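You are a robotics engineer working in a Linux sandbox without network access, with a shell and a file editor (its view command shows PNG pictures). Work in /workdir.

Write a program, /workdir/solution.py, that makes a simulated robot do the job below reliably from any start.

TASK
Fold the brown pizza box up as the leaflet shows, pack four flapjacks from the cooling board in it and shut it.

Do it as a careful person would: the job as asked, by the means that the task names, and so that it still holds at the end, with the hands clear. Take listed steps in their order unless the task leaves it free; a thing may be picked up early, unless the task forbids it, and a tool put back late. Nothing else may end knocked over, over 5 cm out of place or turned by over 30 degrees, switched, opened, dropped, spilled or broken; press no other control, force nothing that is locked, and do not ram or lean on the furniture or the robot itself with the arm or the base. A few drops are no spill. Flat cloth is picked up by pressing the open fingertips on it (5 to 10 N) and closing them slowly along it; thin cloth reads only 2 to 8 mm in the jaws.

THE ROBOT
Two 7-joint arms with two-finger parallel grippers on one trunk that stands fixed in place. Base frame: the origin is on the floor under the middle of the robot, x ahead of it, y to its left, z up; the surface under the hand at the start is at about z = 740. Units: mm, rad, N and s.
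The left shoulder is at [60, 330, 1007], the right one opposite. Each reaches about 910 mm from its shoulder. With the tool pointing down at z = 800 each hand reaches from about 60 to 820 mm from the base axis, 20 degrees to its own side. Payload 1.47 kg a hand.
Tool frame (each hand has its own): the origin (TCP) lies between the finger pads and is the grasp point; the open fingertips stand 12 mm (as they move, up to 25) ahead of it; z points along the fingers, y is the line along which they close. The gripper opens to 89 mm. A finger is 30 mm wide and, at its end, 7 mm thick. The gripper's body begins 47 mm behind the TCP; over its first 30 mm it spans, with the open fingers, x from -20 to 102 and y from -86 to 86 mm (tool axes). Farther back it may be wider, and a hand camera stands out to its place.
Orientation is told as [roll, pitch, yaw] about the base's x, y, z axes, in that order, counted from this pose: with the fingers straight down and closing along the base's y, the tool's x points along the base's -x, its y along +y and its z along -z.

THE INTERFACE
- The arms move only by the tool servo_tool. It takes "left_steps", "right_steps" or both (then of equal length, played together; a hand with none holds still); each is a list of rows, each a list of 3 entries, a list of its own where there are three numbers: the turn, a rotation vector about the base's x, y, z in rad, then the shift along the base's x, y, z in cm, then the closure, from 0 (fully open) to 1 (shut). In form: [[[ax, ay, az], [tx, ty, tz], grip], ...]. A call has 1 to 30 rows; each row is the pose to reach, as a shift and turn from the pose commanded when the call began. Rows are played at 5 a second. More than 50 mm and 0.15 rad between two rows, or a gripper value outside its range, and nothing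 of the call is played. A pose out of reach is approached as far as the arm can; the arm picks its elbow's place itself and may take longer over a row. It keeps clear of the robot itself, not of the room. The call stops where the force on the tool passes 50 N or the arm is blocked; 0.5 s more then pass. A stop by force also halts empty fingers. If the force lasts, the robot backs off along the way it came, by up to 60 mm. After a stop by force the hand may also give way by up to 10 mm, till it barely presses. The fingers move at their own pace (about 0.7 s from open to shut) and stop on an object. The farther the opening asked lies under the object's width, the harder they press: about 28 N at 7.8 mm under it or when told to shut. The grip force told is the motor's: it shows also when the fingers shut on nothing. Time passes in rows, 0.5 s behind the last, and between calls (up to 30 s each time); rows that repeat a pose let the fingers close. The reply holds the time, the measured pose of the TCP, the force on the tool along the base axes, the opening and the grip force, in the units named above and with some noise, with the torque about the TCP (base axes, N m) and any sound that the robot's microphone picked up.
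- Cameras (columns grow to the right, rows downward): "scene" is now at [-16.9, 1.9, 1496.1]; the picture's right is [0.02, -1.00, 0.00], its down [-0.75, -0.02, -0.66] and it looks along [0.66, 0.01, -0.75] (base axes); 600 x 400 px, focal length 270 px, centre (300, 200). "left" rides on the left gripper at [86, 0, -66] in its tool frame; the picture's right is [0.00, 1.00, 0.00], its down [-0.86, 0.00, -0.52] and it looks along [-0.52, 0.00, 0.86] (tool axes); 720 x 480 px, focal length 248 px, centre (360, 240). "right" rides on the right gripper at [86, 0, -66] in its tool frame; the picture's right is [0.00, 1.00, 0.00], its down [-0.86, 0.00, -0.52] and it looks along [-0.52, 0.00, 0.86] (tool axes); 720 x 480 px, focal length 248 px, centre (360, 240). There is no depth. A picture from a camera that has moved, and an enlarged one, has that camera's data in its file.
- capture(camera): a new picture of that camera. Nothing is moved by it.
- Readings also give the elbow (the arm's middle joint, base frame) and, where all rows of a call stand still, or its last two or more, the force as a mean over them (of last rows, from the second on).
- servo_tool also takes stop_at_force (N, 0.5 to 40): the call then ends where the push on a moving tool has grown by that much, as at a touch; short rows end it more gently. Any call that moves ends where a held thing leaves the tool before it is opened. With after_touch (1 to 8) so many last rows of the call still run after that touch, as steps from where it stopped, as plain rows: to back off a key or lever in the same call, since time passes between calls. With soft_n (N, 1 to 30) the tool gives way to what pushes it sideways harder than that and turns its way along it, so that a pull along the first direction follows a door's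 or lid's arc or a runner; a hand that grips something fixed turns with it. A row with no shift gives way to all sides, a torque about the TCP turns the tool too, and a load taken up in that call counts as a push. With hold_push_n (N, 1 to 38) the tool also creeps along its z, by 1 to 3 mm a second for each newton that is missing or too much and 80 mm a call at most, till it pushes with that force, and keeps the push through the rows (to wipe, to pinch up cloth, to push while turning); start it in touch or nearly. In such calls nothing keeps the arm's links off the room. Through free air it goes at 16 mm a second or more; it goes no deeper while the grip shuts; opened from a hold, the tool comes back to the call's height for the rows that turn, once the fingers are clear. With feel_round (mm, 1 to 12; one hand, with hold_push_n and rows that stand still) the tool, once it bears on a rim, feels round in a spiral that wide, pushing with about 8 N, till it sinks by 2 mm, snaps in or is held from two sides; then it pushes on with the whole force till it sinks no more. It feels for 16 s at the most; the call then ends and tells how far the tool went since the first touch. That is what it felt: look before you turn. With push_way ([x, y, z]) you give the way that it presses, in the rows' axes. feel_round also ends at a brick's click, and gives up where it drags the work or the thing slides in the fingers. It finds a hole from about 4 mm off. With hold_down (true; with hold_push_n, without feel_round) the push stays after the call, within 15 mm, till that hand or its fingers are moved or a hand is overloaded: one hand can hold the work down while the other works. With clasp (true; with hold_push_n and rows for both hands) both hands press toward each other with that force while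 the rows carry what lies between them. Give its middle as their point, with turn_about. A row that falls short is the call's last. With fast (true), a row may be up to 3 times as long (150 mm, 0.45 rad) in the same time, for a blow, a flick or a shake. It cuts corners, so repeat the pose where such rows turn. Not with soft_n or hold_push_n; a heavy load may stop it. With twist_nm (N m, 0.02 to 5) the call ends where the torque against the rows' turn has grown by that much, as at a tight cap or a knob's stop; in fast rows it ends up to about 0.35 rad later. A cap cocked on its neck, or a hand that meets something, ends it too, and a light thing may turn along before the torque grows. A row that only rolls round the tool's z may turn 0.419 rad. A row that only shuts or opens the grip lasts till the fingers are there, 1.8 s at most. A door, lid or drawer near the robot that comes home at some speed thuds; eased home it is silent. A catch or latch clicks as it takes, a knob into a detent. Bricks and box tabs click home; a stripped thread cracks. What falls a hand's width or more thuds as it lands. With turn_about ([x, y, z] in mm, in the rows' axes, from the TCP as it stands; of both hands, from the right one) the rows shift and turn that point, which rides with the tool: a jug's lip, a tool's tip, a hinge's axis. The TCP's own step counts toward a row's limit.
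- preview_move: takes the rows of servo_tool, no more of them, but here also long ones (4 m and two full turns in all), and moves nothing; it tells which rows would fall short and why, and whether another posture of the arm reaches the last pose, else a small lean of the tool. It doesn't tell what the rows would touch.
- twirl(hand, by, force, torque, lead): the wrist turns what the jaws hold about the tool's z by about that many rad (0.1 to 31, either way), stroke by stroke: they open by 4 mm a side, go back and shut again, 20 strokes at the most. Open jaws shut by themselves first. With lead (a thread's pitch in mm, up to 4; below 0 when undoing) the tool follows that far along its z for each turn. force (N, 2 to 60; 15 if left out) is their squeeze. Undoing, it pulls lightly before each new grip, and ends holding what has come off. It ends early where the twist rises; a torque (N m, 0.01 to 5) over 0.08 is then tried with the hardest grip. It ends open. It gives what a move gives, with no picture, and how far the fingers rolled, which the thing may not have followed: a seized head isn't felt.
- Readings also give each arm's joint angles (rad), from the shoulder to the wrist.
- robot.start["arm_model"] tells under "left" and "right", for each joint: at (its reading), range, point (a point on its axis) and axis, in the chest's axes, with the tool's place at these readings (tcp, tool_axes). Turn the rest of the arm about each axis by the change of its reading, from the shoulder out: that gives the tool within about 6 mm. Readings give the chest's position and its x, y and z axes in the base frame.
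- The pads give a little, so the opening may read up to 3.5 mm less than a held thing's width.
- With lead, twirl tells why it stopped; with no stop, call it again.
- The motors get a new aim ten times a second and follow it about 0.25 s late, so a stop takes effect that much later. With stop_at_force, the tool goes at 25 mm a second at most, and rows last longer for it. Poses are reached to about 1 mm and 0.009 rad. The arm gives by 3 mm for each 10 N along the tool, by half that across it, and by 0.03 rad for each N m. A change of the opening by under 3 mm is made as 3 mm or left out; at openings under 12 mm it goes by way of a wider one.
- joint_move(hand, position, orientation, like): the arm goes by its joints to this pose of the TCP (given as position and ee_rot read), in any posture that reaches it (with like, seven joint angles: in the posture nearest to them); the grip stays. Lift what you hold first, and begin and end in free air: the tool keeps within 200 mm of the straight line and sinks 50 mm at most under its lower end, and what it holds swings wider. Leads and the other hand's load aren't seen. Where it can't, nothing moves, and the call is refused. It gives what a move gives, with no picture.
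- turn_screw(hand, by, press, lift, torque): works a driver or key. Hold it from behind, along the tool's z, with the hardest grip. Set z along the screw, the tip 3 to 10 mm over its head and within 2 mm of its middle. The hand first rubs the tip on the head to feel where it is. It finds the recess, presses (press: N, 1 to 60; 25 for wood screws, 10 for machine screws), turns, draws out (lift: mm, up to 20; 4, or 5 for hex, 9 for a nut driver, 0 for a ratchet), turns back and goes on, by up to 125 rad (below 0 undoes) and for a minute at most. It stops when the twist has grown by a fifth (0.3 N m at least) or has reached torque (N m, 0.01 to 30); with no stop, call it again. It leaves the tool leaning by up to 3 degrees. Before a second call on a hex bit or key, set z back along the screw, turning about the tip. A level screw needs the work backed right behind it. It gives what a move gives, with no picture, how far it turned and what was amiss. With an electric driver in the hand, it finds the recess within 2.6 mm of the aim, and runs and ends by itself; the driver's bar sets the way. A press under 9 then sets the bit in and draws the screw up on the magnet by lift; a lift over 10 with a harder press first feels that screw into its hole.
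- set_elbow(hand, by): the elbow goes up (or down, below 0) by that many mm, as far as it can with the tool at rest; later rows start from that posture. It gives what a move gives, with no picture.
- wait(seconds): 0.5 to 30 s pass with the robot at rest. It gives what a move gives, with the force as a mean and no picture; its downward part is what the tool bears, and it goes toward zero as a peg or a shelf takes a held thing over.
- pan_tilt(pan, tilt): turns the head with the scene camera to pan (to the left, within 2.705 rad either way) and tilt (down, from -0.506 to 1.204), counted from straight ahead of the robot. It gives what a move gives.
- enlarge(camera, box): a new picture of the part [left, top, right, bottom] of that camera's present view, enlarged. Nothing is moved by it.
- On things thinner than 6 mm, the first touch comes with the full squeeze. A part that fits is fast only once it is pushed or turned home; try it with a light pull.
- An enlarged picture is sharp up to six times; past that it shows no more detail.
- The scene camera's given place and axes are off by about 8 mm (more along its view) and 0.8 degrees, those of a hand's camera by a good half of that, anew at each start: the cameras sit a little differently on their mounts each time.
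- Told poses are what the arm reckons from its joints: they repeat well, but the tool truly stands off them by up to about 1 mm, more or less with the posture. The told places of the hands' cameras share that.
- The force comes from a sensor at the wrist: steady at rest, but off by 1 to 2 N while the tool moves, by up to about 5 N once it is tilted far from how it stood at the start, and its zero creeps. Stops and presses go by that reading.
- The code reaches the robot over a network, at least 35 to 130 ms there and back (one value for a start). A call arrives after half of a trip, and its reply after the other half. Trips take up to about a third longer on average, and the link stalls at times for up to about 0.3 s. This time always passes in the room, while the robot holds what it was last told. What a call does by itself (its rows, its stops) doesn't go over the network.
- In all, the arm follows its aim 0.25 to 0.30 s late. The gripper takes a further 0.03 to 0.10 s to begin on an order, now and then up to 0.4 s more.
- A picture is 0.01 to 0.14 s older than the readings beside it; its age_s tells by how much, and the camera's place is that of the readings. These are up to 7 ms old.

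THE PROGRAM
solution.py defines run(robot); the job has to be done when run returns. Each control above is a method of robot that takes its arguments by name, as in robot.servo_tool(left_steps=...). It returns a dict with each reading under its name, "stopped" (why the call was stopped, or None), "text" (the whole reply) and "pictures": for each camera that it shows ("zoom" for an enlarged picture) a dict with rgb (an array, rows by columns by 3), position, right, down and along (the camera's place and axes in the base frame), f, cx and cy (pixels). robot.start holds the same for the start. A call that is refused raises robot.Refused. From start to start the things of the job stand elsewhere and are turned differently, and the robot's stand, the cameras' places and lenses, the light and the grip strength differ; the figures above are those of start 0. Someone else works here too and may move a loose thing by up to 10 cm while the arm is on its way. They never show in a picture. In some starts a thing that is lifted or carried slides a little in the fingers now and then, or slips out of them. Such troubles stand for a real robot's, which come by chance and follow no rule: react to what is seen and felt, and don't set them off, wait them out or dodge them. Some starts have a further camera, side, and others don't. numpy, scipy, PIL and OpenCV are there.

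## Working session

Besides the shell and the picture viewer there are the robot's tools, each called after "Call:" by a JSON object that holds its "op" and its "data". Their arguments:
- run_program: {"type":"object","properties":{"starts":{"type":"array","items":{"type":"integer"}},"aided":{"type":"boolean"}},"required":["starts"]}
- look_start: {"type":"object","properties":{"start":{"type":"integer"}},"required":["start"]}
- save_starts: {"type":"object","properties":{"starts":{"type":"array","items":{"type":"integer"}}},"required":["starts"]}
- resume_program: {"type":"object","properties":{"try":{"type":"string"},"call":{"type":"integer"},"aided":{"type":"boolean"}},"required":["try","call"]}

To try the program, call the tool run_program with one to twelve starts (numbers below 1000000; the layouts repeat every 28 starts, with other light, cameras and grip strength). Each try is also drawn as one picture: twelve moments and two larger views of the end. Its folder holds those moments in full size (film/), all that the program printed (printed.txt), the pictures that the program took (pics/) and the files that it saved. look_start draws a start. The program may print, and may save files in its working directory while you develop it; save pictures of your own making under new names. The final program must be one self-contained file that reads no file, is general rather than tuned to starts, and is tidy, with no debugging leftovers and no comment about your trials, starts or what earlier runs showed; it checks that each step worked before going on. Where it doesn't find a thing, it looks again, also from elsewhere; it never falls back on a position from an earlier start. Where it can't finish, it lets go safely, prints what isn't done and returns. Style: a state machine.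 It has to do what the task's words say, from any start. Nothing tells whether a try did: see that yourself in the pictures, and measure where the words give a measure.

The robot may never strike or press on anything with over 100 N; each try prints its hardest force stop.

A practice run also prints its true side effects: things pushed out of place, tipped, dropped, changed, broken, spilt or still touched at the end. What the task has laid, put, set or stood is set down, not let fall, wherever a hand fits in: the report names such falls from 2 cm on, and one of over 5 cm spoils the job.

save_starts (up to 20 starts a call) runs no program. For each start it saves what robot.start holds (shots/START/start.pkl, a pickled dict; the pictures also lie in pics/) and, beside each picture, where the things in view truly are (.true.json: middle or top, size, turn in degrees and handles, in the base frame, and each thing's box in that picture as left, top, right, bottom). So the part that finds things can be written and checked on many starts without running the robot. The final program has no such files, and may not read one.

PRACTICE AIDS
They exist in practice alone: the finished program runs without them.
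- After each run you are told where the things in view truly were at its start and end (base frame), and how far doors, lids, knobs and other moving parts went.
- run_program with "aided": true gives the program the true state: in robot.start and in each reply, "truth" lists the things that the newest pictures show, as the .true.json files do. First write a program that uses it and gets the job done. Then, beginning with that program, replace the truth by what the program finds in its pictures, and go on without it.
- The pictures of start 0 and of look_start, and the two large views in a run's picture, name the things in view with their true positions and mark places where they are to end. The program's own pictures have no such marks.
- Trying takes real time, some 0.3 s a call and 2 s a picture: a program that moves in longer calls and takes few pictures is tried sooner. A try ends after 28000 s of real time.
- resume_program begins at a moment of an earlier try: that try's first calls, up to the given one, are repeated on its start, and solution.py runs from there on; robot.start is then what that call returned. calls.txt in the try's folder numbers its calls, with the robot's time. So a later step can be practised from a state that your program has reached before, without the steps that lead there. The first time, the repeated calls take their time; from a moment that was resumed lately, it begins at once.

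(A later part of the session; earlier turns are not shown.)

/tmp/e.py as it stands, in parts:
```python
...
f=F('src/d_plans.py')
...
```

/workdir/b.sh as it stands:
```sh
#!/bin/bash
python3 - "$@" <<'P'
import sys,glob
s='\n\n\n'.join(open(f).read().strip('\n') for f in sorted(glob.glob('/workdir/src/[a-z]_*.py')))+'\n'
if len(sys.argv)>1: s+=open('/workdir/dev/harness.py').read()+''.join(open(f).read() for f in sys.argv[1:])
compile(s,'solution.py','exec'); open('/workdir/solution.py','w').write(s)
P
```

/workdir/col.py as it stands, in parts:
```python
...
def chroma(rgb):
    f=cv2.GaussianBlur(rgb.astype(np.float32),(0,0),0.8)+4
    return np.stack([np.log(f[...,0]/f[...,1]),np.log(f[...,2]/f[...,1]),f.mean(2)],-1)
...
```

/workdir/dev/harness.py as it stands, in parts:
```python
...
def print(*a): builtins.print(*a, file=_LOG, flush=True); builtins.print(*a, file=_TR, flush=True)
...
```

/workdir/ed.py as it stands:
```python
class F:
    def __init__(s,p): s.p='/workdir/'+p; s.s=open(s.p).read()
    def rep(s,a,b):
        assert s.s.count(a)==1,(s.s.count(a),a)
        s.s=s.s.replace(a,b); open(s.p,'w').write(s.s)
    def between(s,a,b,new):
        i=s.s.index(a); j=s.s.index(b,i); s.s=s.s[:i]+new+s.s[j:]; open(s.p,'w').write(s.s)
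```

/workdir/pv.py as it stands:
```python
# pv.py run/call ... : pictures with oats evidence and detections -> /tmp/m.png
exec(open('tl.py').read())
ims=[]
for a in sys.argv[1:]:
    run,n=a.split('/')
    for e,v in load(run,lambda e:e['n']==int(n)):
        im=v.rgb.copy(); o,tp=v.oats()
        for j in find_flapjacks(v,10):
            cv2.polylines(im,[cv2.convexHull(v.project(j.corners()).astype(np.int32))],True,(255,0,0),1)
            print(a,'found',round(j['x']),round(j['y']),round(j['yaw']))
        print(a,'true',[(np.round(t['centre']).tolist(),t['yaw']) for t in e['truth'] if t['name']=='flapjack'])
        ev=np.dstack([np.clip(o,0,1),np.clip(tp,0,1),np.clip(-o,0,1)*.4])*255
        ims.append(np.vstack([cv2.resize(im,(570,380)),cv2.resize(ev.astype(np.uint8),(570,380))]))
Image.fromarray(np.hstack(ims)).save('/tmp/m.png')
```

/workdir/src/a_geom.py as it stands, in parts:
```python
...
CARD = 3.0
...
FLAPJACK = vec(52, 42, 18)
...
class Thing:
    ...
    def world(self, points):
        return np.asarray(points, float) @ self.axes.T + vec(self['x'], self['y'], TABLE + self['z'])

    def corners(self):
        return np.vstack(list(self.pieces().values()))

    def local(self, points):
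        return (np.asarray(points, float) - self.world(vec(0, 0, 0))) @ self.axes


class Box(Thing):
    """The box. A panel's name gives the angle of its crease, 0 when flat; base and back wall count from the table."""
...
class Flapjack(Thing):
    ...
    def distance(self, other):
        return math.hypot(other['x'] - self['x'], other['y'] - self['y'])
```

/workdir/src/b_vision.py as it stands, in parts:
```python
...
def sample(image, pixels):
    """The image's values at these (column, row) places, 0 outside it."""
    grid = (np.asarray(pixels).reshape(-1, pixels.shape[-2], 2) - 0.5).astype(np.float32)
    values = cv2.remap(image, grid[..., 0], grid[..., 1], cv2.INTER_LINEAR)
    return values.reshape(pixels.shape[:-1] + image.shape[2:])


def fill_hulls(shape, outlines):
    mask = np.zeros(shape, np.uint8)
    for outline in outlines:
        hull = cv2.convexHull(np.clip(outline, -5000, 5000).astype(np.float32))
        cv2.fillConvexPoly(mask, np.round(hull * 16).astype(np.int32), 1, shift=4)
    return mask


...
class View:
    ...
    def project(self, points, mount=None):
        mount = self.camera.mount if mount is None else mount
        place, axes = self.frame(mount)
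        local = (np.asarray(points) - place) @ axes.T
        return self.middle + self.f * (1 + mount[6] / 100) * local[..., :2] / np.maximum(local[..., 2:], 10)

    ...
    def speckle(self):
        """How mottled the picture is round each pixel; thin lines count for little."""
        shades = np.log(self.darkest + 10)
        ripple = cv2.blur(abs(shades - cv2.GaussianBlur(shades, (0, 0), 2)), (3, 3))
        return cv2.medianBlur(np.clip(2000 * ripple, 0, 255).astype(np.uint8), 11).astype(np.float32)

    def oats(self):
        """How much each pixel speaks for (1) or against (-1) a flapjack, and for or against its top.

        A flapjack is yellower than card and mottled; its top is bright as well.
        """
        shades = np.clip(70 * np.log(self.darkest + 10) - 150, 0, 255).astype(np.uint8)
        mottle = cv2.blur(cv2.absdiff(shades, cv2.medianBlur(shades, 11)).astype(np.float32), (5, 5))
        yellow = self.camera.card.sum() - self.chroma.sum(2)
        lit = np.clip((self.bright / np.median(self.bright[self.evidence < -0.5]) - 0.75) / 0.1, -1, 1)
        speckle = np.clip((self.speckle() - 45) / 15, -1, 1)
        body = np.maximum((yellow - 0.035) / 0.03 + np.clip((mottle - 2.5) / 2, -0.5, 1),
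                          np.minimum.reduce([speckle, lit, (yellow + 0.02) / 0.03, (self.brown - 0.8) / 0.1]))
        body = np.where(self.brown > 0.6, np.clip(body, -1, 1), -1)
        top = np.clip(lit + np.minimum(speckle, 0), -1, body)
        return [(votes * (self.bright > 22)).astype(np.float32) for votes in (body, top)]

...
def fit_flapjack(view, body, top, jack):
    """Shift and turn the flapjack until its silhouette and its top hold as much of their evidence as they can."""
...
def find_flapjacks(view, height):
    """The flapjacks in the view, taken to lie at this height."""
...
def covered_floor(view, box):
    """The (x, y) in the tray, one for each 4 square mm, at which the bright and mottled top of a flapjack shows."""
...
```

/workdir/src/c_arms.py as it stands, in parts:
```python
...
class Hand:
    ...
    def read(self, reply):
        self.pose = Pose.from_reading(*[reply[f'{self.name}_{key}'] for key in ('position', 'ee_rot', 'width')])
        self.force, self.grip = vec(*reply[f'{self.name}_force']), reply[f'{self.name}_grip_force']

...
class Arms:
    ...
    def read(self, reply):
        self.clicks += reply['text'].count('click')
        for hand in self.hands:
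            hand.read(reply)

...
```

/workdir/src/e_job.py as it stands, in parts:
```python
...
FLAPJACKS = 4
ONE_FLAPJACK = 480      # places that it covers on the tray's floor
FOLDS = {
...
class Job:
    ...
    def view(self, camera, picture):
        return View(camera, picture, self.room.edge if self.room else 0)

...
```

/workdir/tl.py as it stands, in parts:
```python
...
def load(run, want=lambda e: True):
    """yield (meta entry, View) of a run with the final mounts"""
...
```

```bash
cd /workdir; cat > t16.py <<'E'
exec(open('tl.py').read())
from multiprocessing import Pool
def one(run):
    out=[]
    for e,v in load(run,lambda e:'look_into_tray' in e['where']):
        box=Box(**e['box']); inside=lambda j: all(abs(box.local(j.world((0,0,0)))[:2])<75)
        T=[j for j in [Flapjack(x=t['centre'][0],y=t['centre'][1],z=3,yaw=t['yaw']) for t in e['truth'] if t['name']=='flapjack'] if inside(j)]
        F=[j for j in find_flapjacks(v,CARD) if inside(j)]
        err=max([min([j.distance(f) for f in F],default=99) for j in T],default=0)
        out.append('%d/%d/%.1f(%.0f)'%(len(T),len(F),len(covered_floor(v,box))/480,err)+('!#%d'%e['n'] if len(T)!=len(F) else ''))
    return run,out
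for r,o in Pool(2).map(one,sys.argv[1:]):
    if o: print(r,*o)
E
python3 t16.py $(ls -d runs/06[689]_* runs/070_* | xargs -n1 basename)
```

```text
068_start0 0/0/0.2(0) 1/1/1.1(1) 2/2/2.0(1) 3/3/2.8(4) 4/4/3.6(5)
068_start17 0/0/0.0(0) 1/1/1.0(0) 2/2/2.0(2) 3/3/3.0(2) 4/4/4.0(4)
068_start19 0/0/0.1(0) 1/1/1.0(1) 2/2/2.1(1) 3/3/3.0(0) 4/4/4.0(1)
068_start2 0/0/0.0(0) 1/1/1.0(2) 2/2/2.0(3) 3/3/3.0(2) 4/4/4.0(3)
068_start8 0/0/0.2(0) 1/1/1.0(1) 2/2/2.0(1) 3/2/3.0(57)!#336 3/2/3.0(57)!#358 3/2/3.0(57)!#380 3/3/3.0(5) 4/4/4.0(6)
069_start2 0/0/0.0(0) 1/1/1.1(1) 2/2/2.0(5) 3/3/3.0(3) 4/4/3.7(3)
069_start24 0/0/0.2(0) 1/1/1.1(1) 2/2/2.0(1) 3/3/2.9(2) 3/3/2.9(1) 3/3/2.9(1) 3/3/2.9(1)
069_start8 0/0/0.0(0) 1/1/1.1(2) 2/1/2.0(56)!#327 3/3/3.0(5) 4/4/3.8(4)
070_start1 0/0/0.0(0) 0/0/0.2(0) 1/1/1.1(2) 1/1/1.1(1) 1/1/1.1(1) 2/2/2.0(2) 3/3/3.0(2) 4/4/3.6(2)
070_start12 0/0/0.0(0) 1/1/1.1(1) 2/2/1.9(3) 3/3/2.9(2) 4/4/3.4(3)
070_start17 0/0/0.1(0) 1/1/1.0(1) 2/2/2.0(2) 3/3/3.0(2) 4/4/3.9(5)
070_start18 0/0/0.0(0) 0/0/0.0(0) 1/1/1.1(1) 2/2/2.0(4) 2/2/2.1(4) 2/2/2.0(4)
070_start19 0/0/0.0(0) 1/1/1.0(1) 2/2/2.0(1) 3/3/3.0(2) 4/4/3.9(2)
070_start22 0/0/0.1(0) 1/1/1.0(2) 2/2/2.0(2) 3/3/2.7(5) 4/4/3.2(4)
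070_start24 0/0/0.1(0) 1/1/1.0(1) 2/2/1.9(1) 3/3/3.0(1) 4/4/3.4(3)
070_start26 0/0/0.3(0) 1/1/1.1(2) 2/2/1.7(2) 3/3/2.1(2) 4/4/2.8(5)
070_start3 0/0/0.0(0)
070_start5 0/0/0.0(0) 1/1/1.0(1) 2/2/2.0(1) 3/3/2.9(5) 4/4/3.5(4)
070_start6 0/0/0.3(0) 1/1/1.0(2) 2/2/1.9(3) 3/3/2.8(3) 4/4/3.1(4)
```

```bash
cd /workdir; sed -i 's/find_flapjacks(v,10)/find_flapjacks(v,float(os.environ.get("Z",10)))/' pv.py; Z=3 python3 pv.py 068_start8/336 069_start8/327 070_start26/$(python3 -c "
import json;m=json.load(open('runs/070_start26/meta.json'));print([e['n'] for e in m if 'look_into_tray' in e['where']][-1])") | grep -c found
```

```text
7
```

View /tmp/m.png

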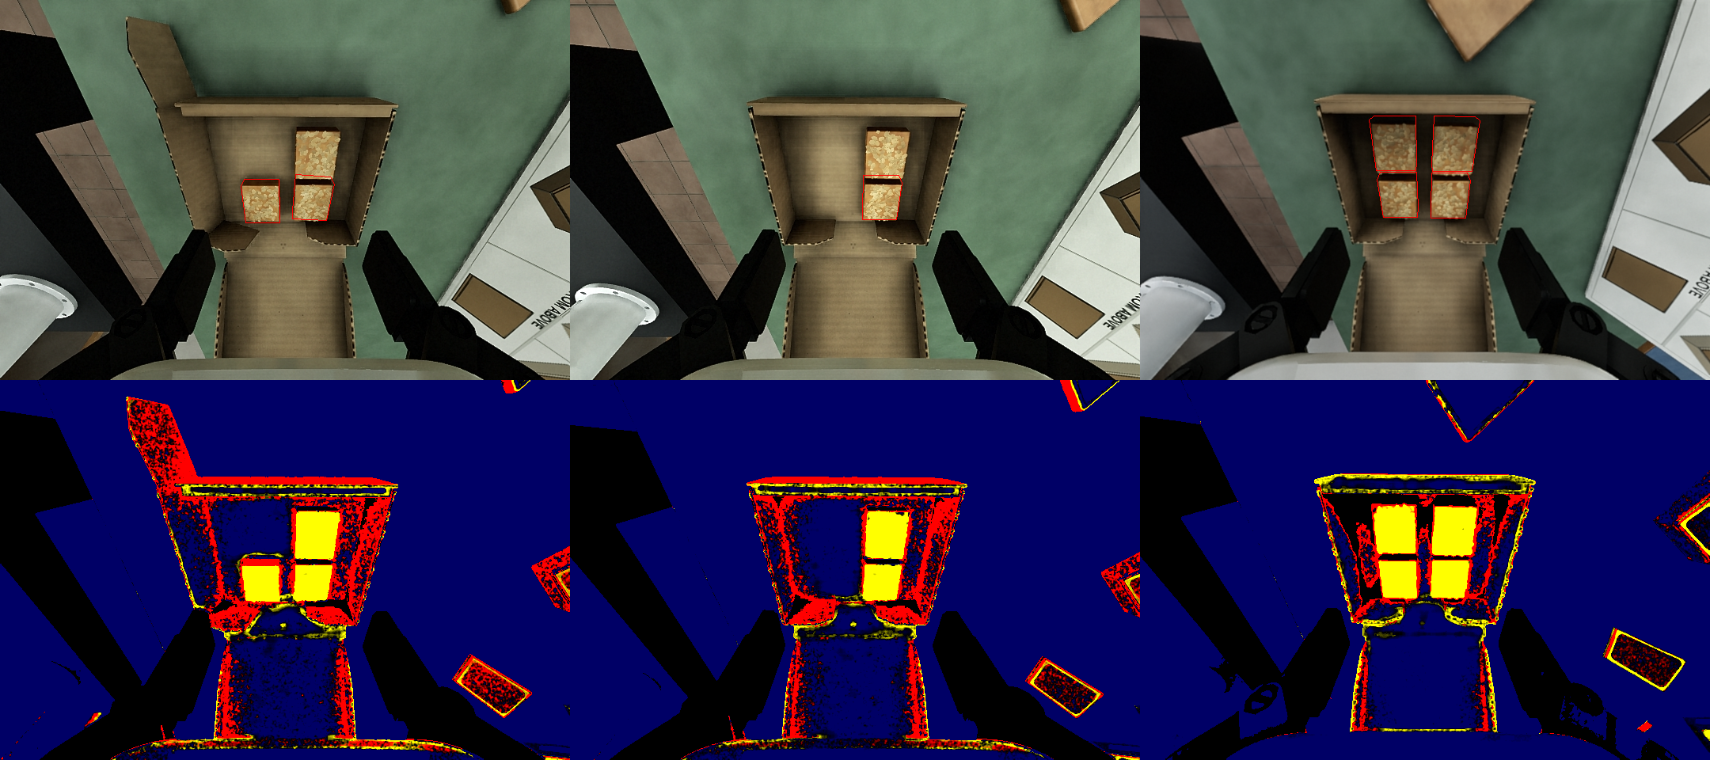

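```bash
cd /workdir; cat > /tmp/e.py <<'E'
exec(open('/workdir/ed.py').read())
f=F('src/b_vision.py')
f.between("        seed = Flapjack(x=x, y=y, z=height)","class Room:",'''        jack = fit_flapjack(view, body, top, Flapjack(x=x, y=y, z=height))
        face = view.project(jack.world([[(u, v, FLAPJACK[2]) for u in range(-20, 21, 4)] for v in range(-15, 16, 3)]))
        shades = sample(view.darkest, face)
        if shades.min() > 15 and np.median(abs(np.diff(shades))) > 3 and sample(top, face).mean() > 0.5:
            found.append(jack)
        top[cv2.dilate(fill_hulls(view.shape, [view.project(jack.corners()[4:])]), np.ones((3, 3), np.uint8)) > 0] = -1
    return found


def covered_floor(view, box):
    """The (x, y) in the tray, one for each 4 square mm, at which the top of a flapjack shows."""
    grid = np.stack(np.meshgrid(np.arange(-74, 75, 2), np.arange(-60, 69, 2), [CARD + FLAPJACK[2]]), -1)[:, :, 0]
    covered = (sample(view.oats()[1], view.project(box.world(grid))) > 0.3).astype(np.uint8)
    covered = cv2.morphologyEx(covered, cv2.MORPH_CLOSE, np.ones((2, 2), np.uint8))
    return grid[cv2.morphologyEx(covered, cv2.MORPH_OPEN, np.ones((7, 7), np.uint8)) > 0][:, :2]


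''')
E
python3 /tmp/e.py; sed -i 's/box))\/480/box))\/530/' t16.py; python3 t16.py $(ls -d runs/06[689]_* runs/070_* | xargs -n1 basename); python3 t11.py $(ls -d runs/070_* | xargs -n1 basename) 2>&1 | cut -c1-900
```

```text
068_start0 0/0/0.0(0) 1/1/1.0(1) 2/2/2.0(1) 3/3/3.0(2) 4/4/3.9(3)
068_start17 0/0/0.0(0) 1/1/1.1(0) 2/2/2.1(2) 3/3/3.1(2) 4/4/4.1(1)
068_start19 0/0/0.0(0) 1/1/1.0(1) 2/2/2.0(1) 3/3/2.6(0) 4/4/3.8(0)
068_start2 0/0/0.0(0) 1/1/0.9(2) 2/2/2.0(3) 3/3/3.0(2) 4/4/3.9(2)
068_start8 0/0/0.0(0) 1/1/1.0(1) 2/2/2.0(1) 3/3/2.9(2) 3/3/2.9(2) 3/3/2.9(3) 3/3/2.9(2) 4/4/3.9(2)
069_start2 0/0/0.0(0) 1/1/1.1(1) 2/2/1.9(5) 3/3/2.9(2) 4/4/4.0(2)
069_start24 0/0/0.0(0) 1/1/1.1(1) 2/2/2.1(1) 3/3/3.1(2) 3/3/3.1(1) 3/3/3.0(1) 3/3/3.1(1)
069_start8 0/0/0.0(0) 1/1/1.0(2) 2/2/2.0(2) 3/3/2.8(2) 4/4/3.8(3)
070_start1 0/0/0.0(0) 0/0/0.0(0) 1/1/1.0(2) 1/1/1.0(1) 1/1/1.0(1) 2/2/2.0(1) 3/3/3.0(2) 4/4/3.9(2)
070_start12 0/0/0.0(0) 1/1/1.0(1) 2/2/2.0(2) 3/3/2.9(2) 4/4/3.8(3)
070_start17 0/0/0.0(0) 1/1/1.0(1) 2/2/2.0(2) 3/3/3.1(2) 4/4/4.0(2)
070_start18 0/0/0.0(0) 0/0/0.0(0) 1/1/0.8(1) 2/2/1.8(1) 2/2/1.8(1) 2/2/1.7(1)
070_start19 0/0/0.0(0) 1/1/1.1(1) 2/2/1.8(1) 3/3/2.8(2) 4/4/3.9(2)
070_start22 0/0/0.0(0) 1/1/1.0(2) 2/2/2.0(2) 3/3/3.0(1) 4/4/3.9(2)
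070_start24 0/0/0.0(0) 1/1/1.1(1) 2/2/2.0(1) 3/3/3.0(2) 4/4/4.0(3)
070_start26 0/0/0.0(0) 1/1/1.0(2) 2/2/2.0(2) 3/3/2.9(2) 4/4/3.9(3)
070_start3 0/0/0.0(0)
070_start5 0/0/0.0(0) 1/1/1.0(1) 2/2/2.0(1) 3/3/2.9(1) 4/4/3.9(2)
070_start6 0/0/0.0(0) 1/1/1.0(2) 2/2/1.9(3) 3/3/2.9(3) 4/4/3.9(4)
scene 0 78 / 78 err [2.  4.3 6.4] yaw [ 1.2  5.  89. ]
hand 0 33 / 44 err [ 5.9  8.7 12.2] yaw [ 6.5 67.9 82. ]
hand 0.55 39 / 50 err [ 2.2  5.8 10. ] yaw [ 3.5 10.3 88.5]
hand 0.8 27 / 37 err [1.8 2.3 3.2] yaw [1.  4.  6.5]
hand 1.1 283 / 285 err [2.  3.  9.8] yaw [0.5 1.  2.5]
hand 1.8 103 / 103 err [2.8 4.  4.7] yaw [0.5 1.  2. ]
missed {('070_start18', 375): 1, ('070_start18', 431): 1, ('070_start18', 442): 1, ('070_start18', 453): 1, ('070_start18', 508): 1, ('070_start18', 516): 1, ('070_start18', 533): 2, ('070_start18', 557): 1, ('070_start19', 309): 1, ('070_start19', 311): 1, ('070_start24', 263): 1}
false []
```

```bash
cd /workdir; cat > t17.py <<'E'
exec(open('tl.py').read())
from multiprocessing import Pool
def one(run):
    out=[]
    for e,v in load(run,lambda e:'look_into_tray' in e['where']):
        box=Box(**e['box']); inside=lambda j: all(abs(box.local(j.world((0,0,0)))[:2])<75)
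        T=[j for j in [Flapjack(x=t['centre'][0],y=t['centre'][1],z=3,yaw=t['yaw']) for t in e['truth'] if t['name']=='flapjack'] if inside(j)]
        green=np.median(v.bright[v.evidence<-0.5]); sp=v.speckle(); yel=(v.camera.card.sum()-v.chroma.sum(2)).astype(np.float32)
        for j in T:
            px=v.project(j.world([[(u,w,18) for u in range(-20,21,4)] for w in range(-15,16,3)]))
            out.append([np.percentile(sample(v.bright,px),10)/green,np.percentile(sample(sp,px),10),np.percentile(sample(yel,px),10),np.percentile(sample(v.brown,px),10)])
    return run,out
np.set_printoptions(precision=2)
for r,o in Pool(2).map(one,sys.argv[1:]):
    if o: print(r,np.min(o,0))
E
python3 t17.py $(ls -d runs/06[89]_* runs/070_* | xargs -n1 basename)
```

```text
068_start0 [ 1.13 76.75  0.05  1.04]
068_start17 [ 1.2  71.57  0.05  0.96]
068_start19 [ 1.14 64.42  0.04  0.78]
068_start2 [ 1.21 80.09  0.07  1.01]
068_start8 [ 1.25 79.69  0.05  0.99]
069_start2 [ 1.19 62.75  0.06  1.03]
069_start24 [ 1.28 75.08  0.07  1.04]
069_start8 [ 1.19 73.66  0.05  0.99]
070_start1 [ 1.06 49.5   0.05  0.98]
070_start12 [ 0.97 94.36  0.06  0.99]
070_start17 [ 1.15 72.04  0.06  0.97]
070_start18 [ 1.17 46.25  0.03  1.04]
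070_start19 [ 1.16 64.88  0.05  0.79]
070_start22 [ 0.95 99.33  0.04  0.99]
070_start24 [ 1.14 72.72  0.07  1.06]
070_start26 [ 0.97 80.36  0.07  1.03]
070_start5 [ 1.12 91.78  0.07  1.02]
070_start6 [  0.92 100.47   0.05   1.  ]
```

```bash
cd /workdir; sed -i 's/< -0.5\]) - 0.75) \/ 0.1/< -0.5]) - 0.7) \/ 0.1/' src/b_vision.py; sed -i 's/^ONE_FLAPJACK = 480/ONE_FLAPJACK = 500/' src/e_job.py; python3 t11.py $(ls -d runs/070_* | xargs -n1 basename) 2>&1 | cut -c1-300 | tail -5; cp -r src src_bak5; ./b.sh dev/r4.py
```

```text
hand 0.8 26 / 37 err [2.  2.4 3.2] yaw [ 1.   5.2 11. ]
hand 1.1 283 / 285 err [ 2.1  3.1 10. ] yaw [0.5 1.4 3. ]
hand 1.8 103 / 103 err [3.  4.2 5.2] yaw [0.5 1.  1.5]
missed {('070_start18', 375): 1, ('070_start18', 431): 1, ('070_start18', 442): 1, ('070_start18', 453): 1, ('070_start18', 464): 1, ('070_start18', 508): 1, ('070_start18', 516): 1, ('070_start18', 533): 2, ('070_start18', 557): 1, ('070_start19', 309): 1, ('070_start19', 311): 1, ('070_start24', 2
false []
```

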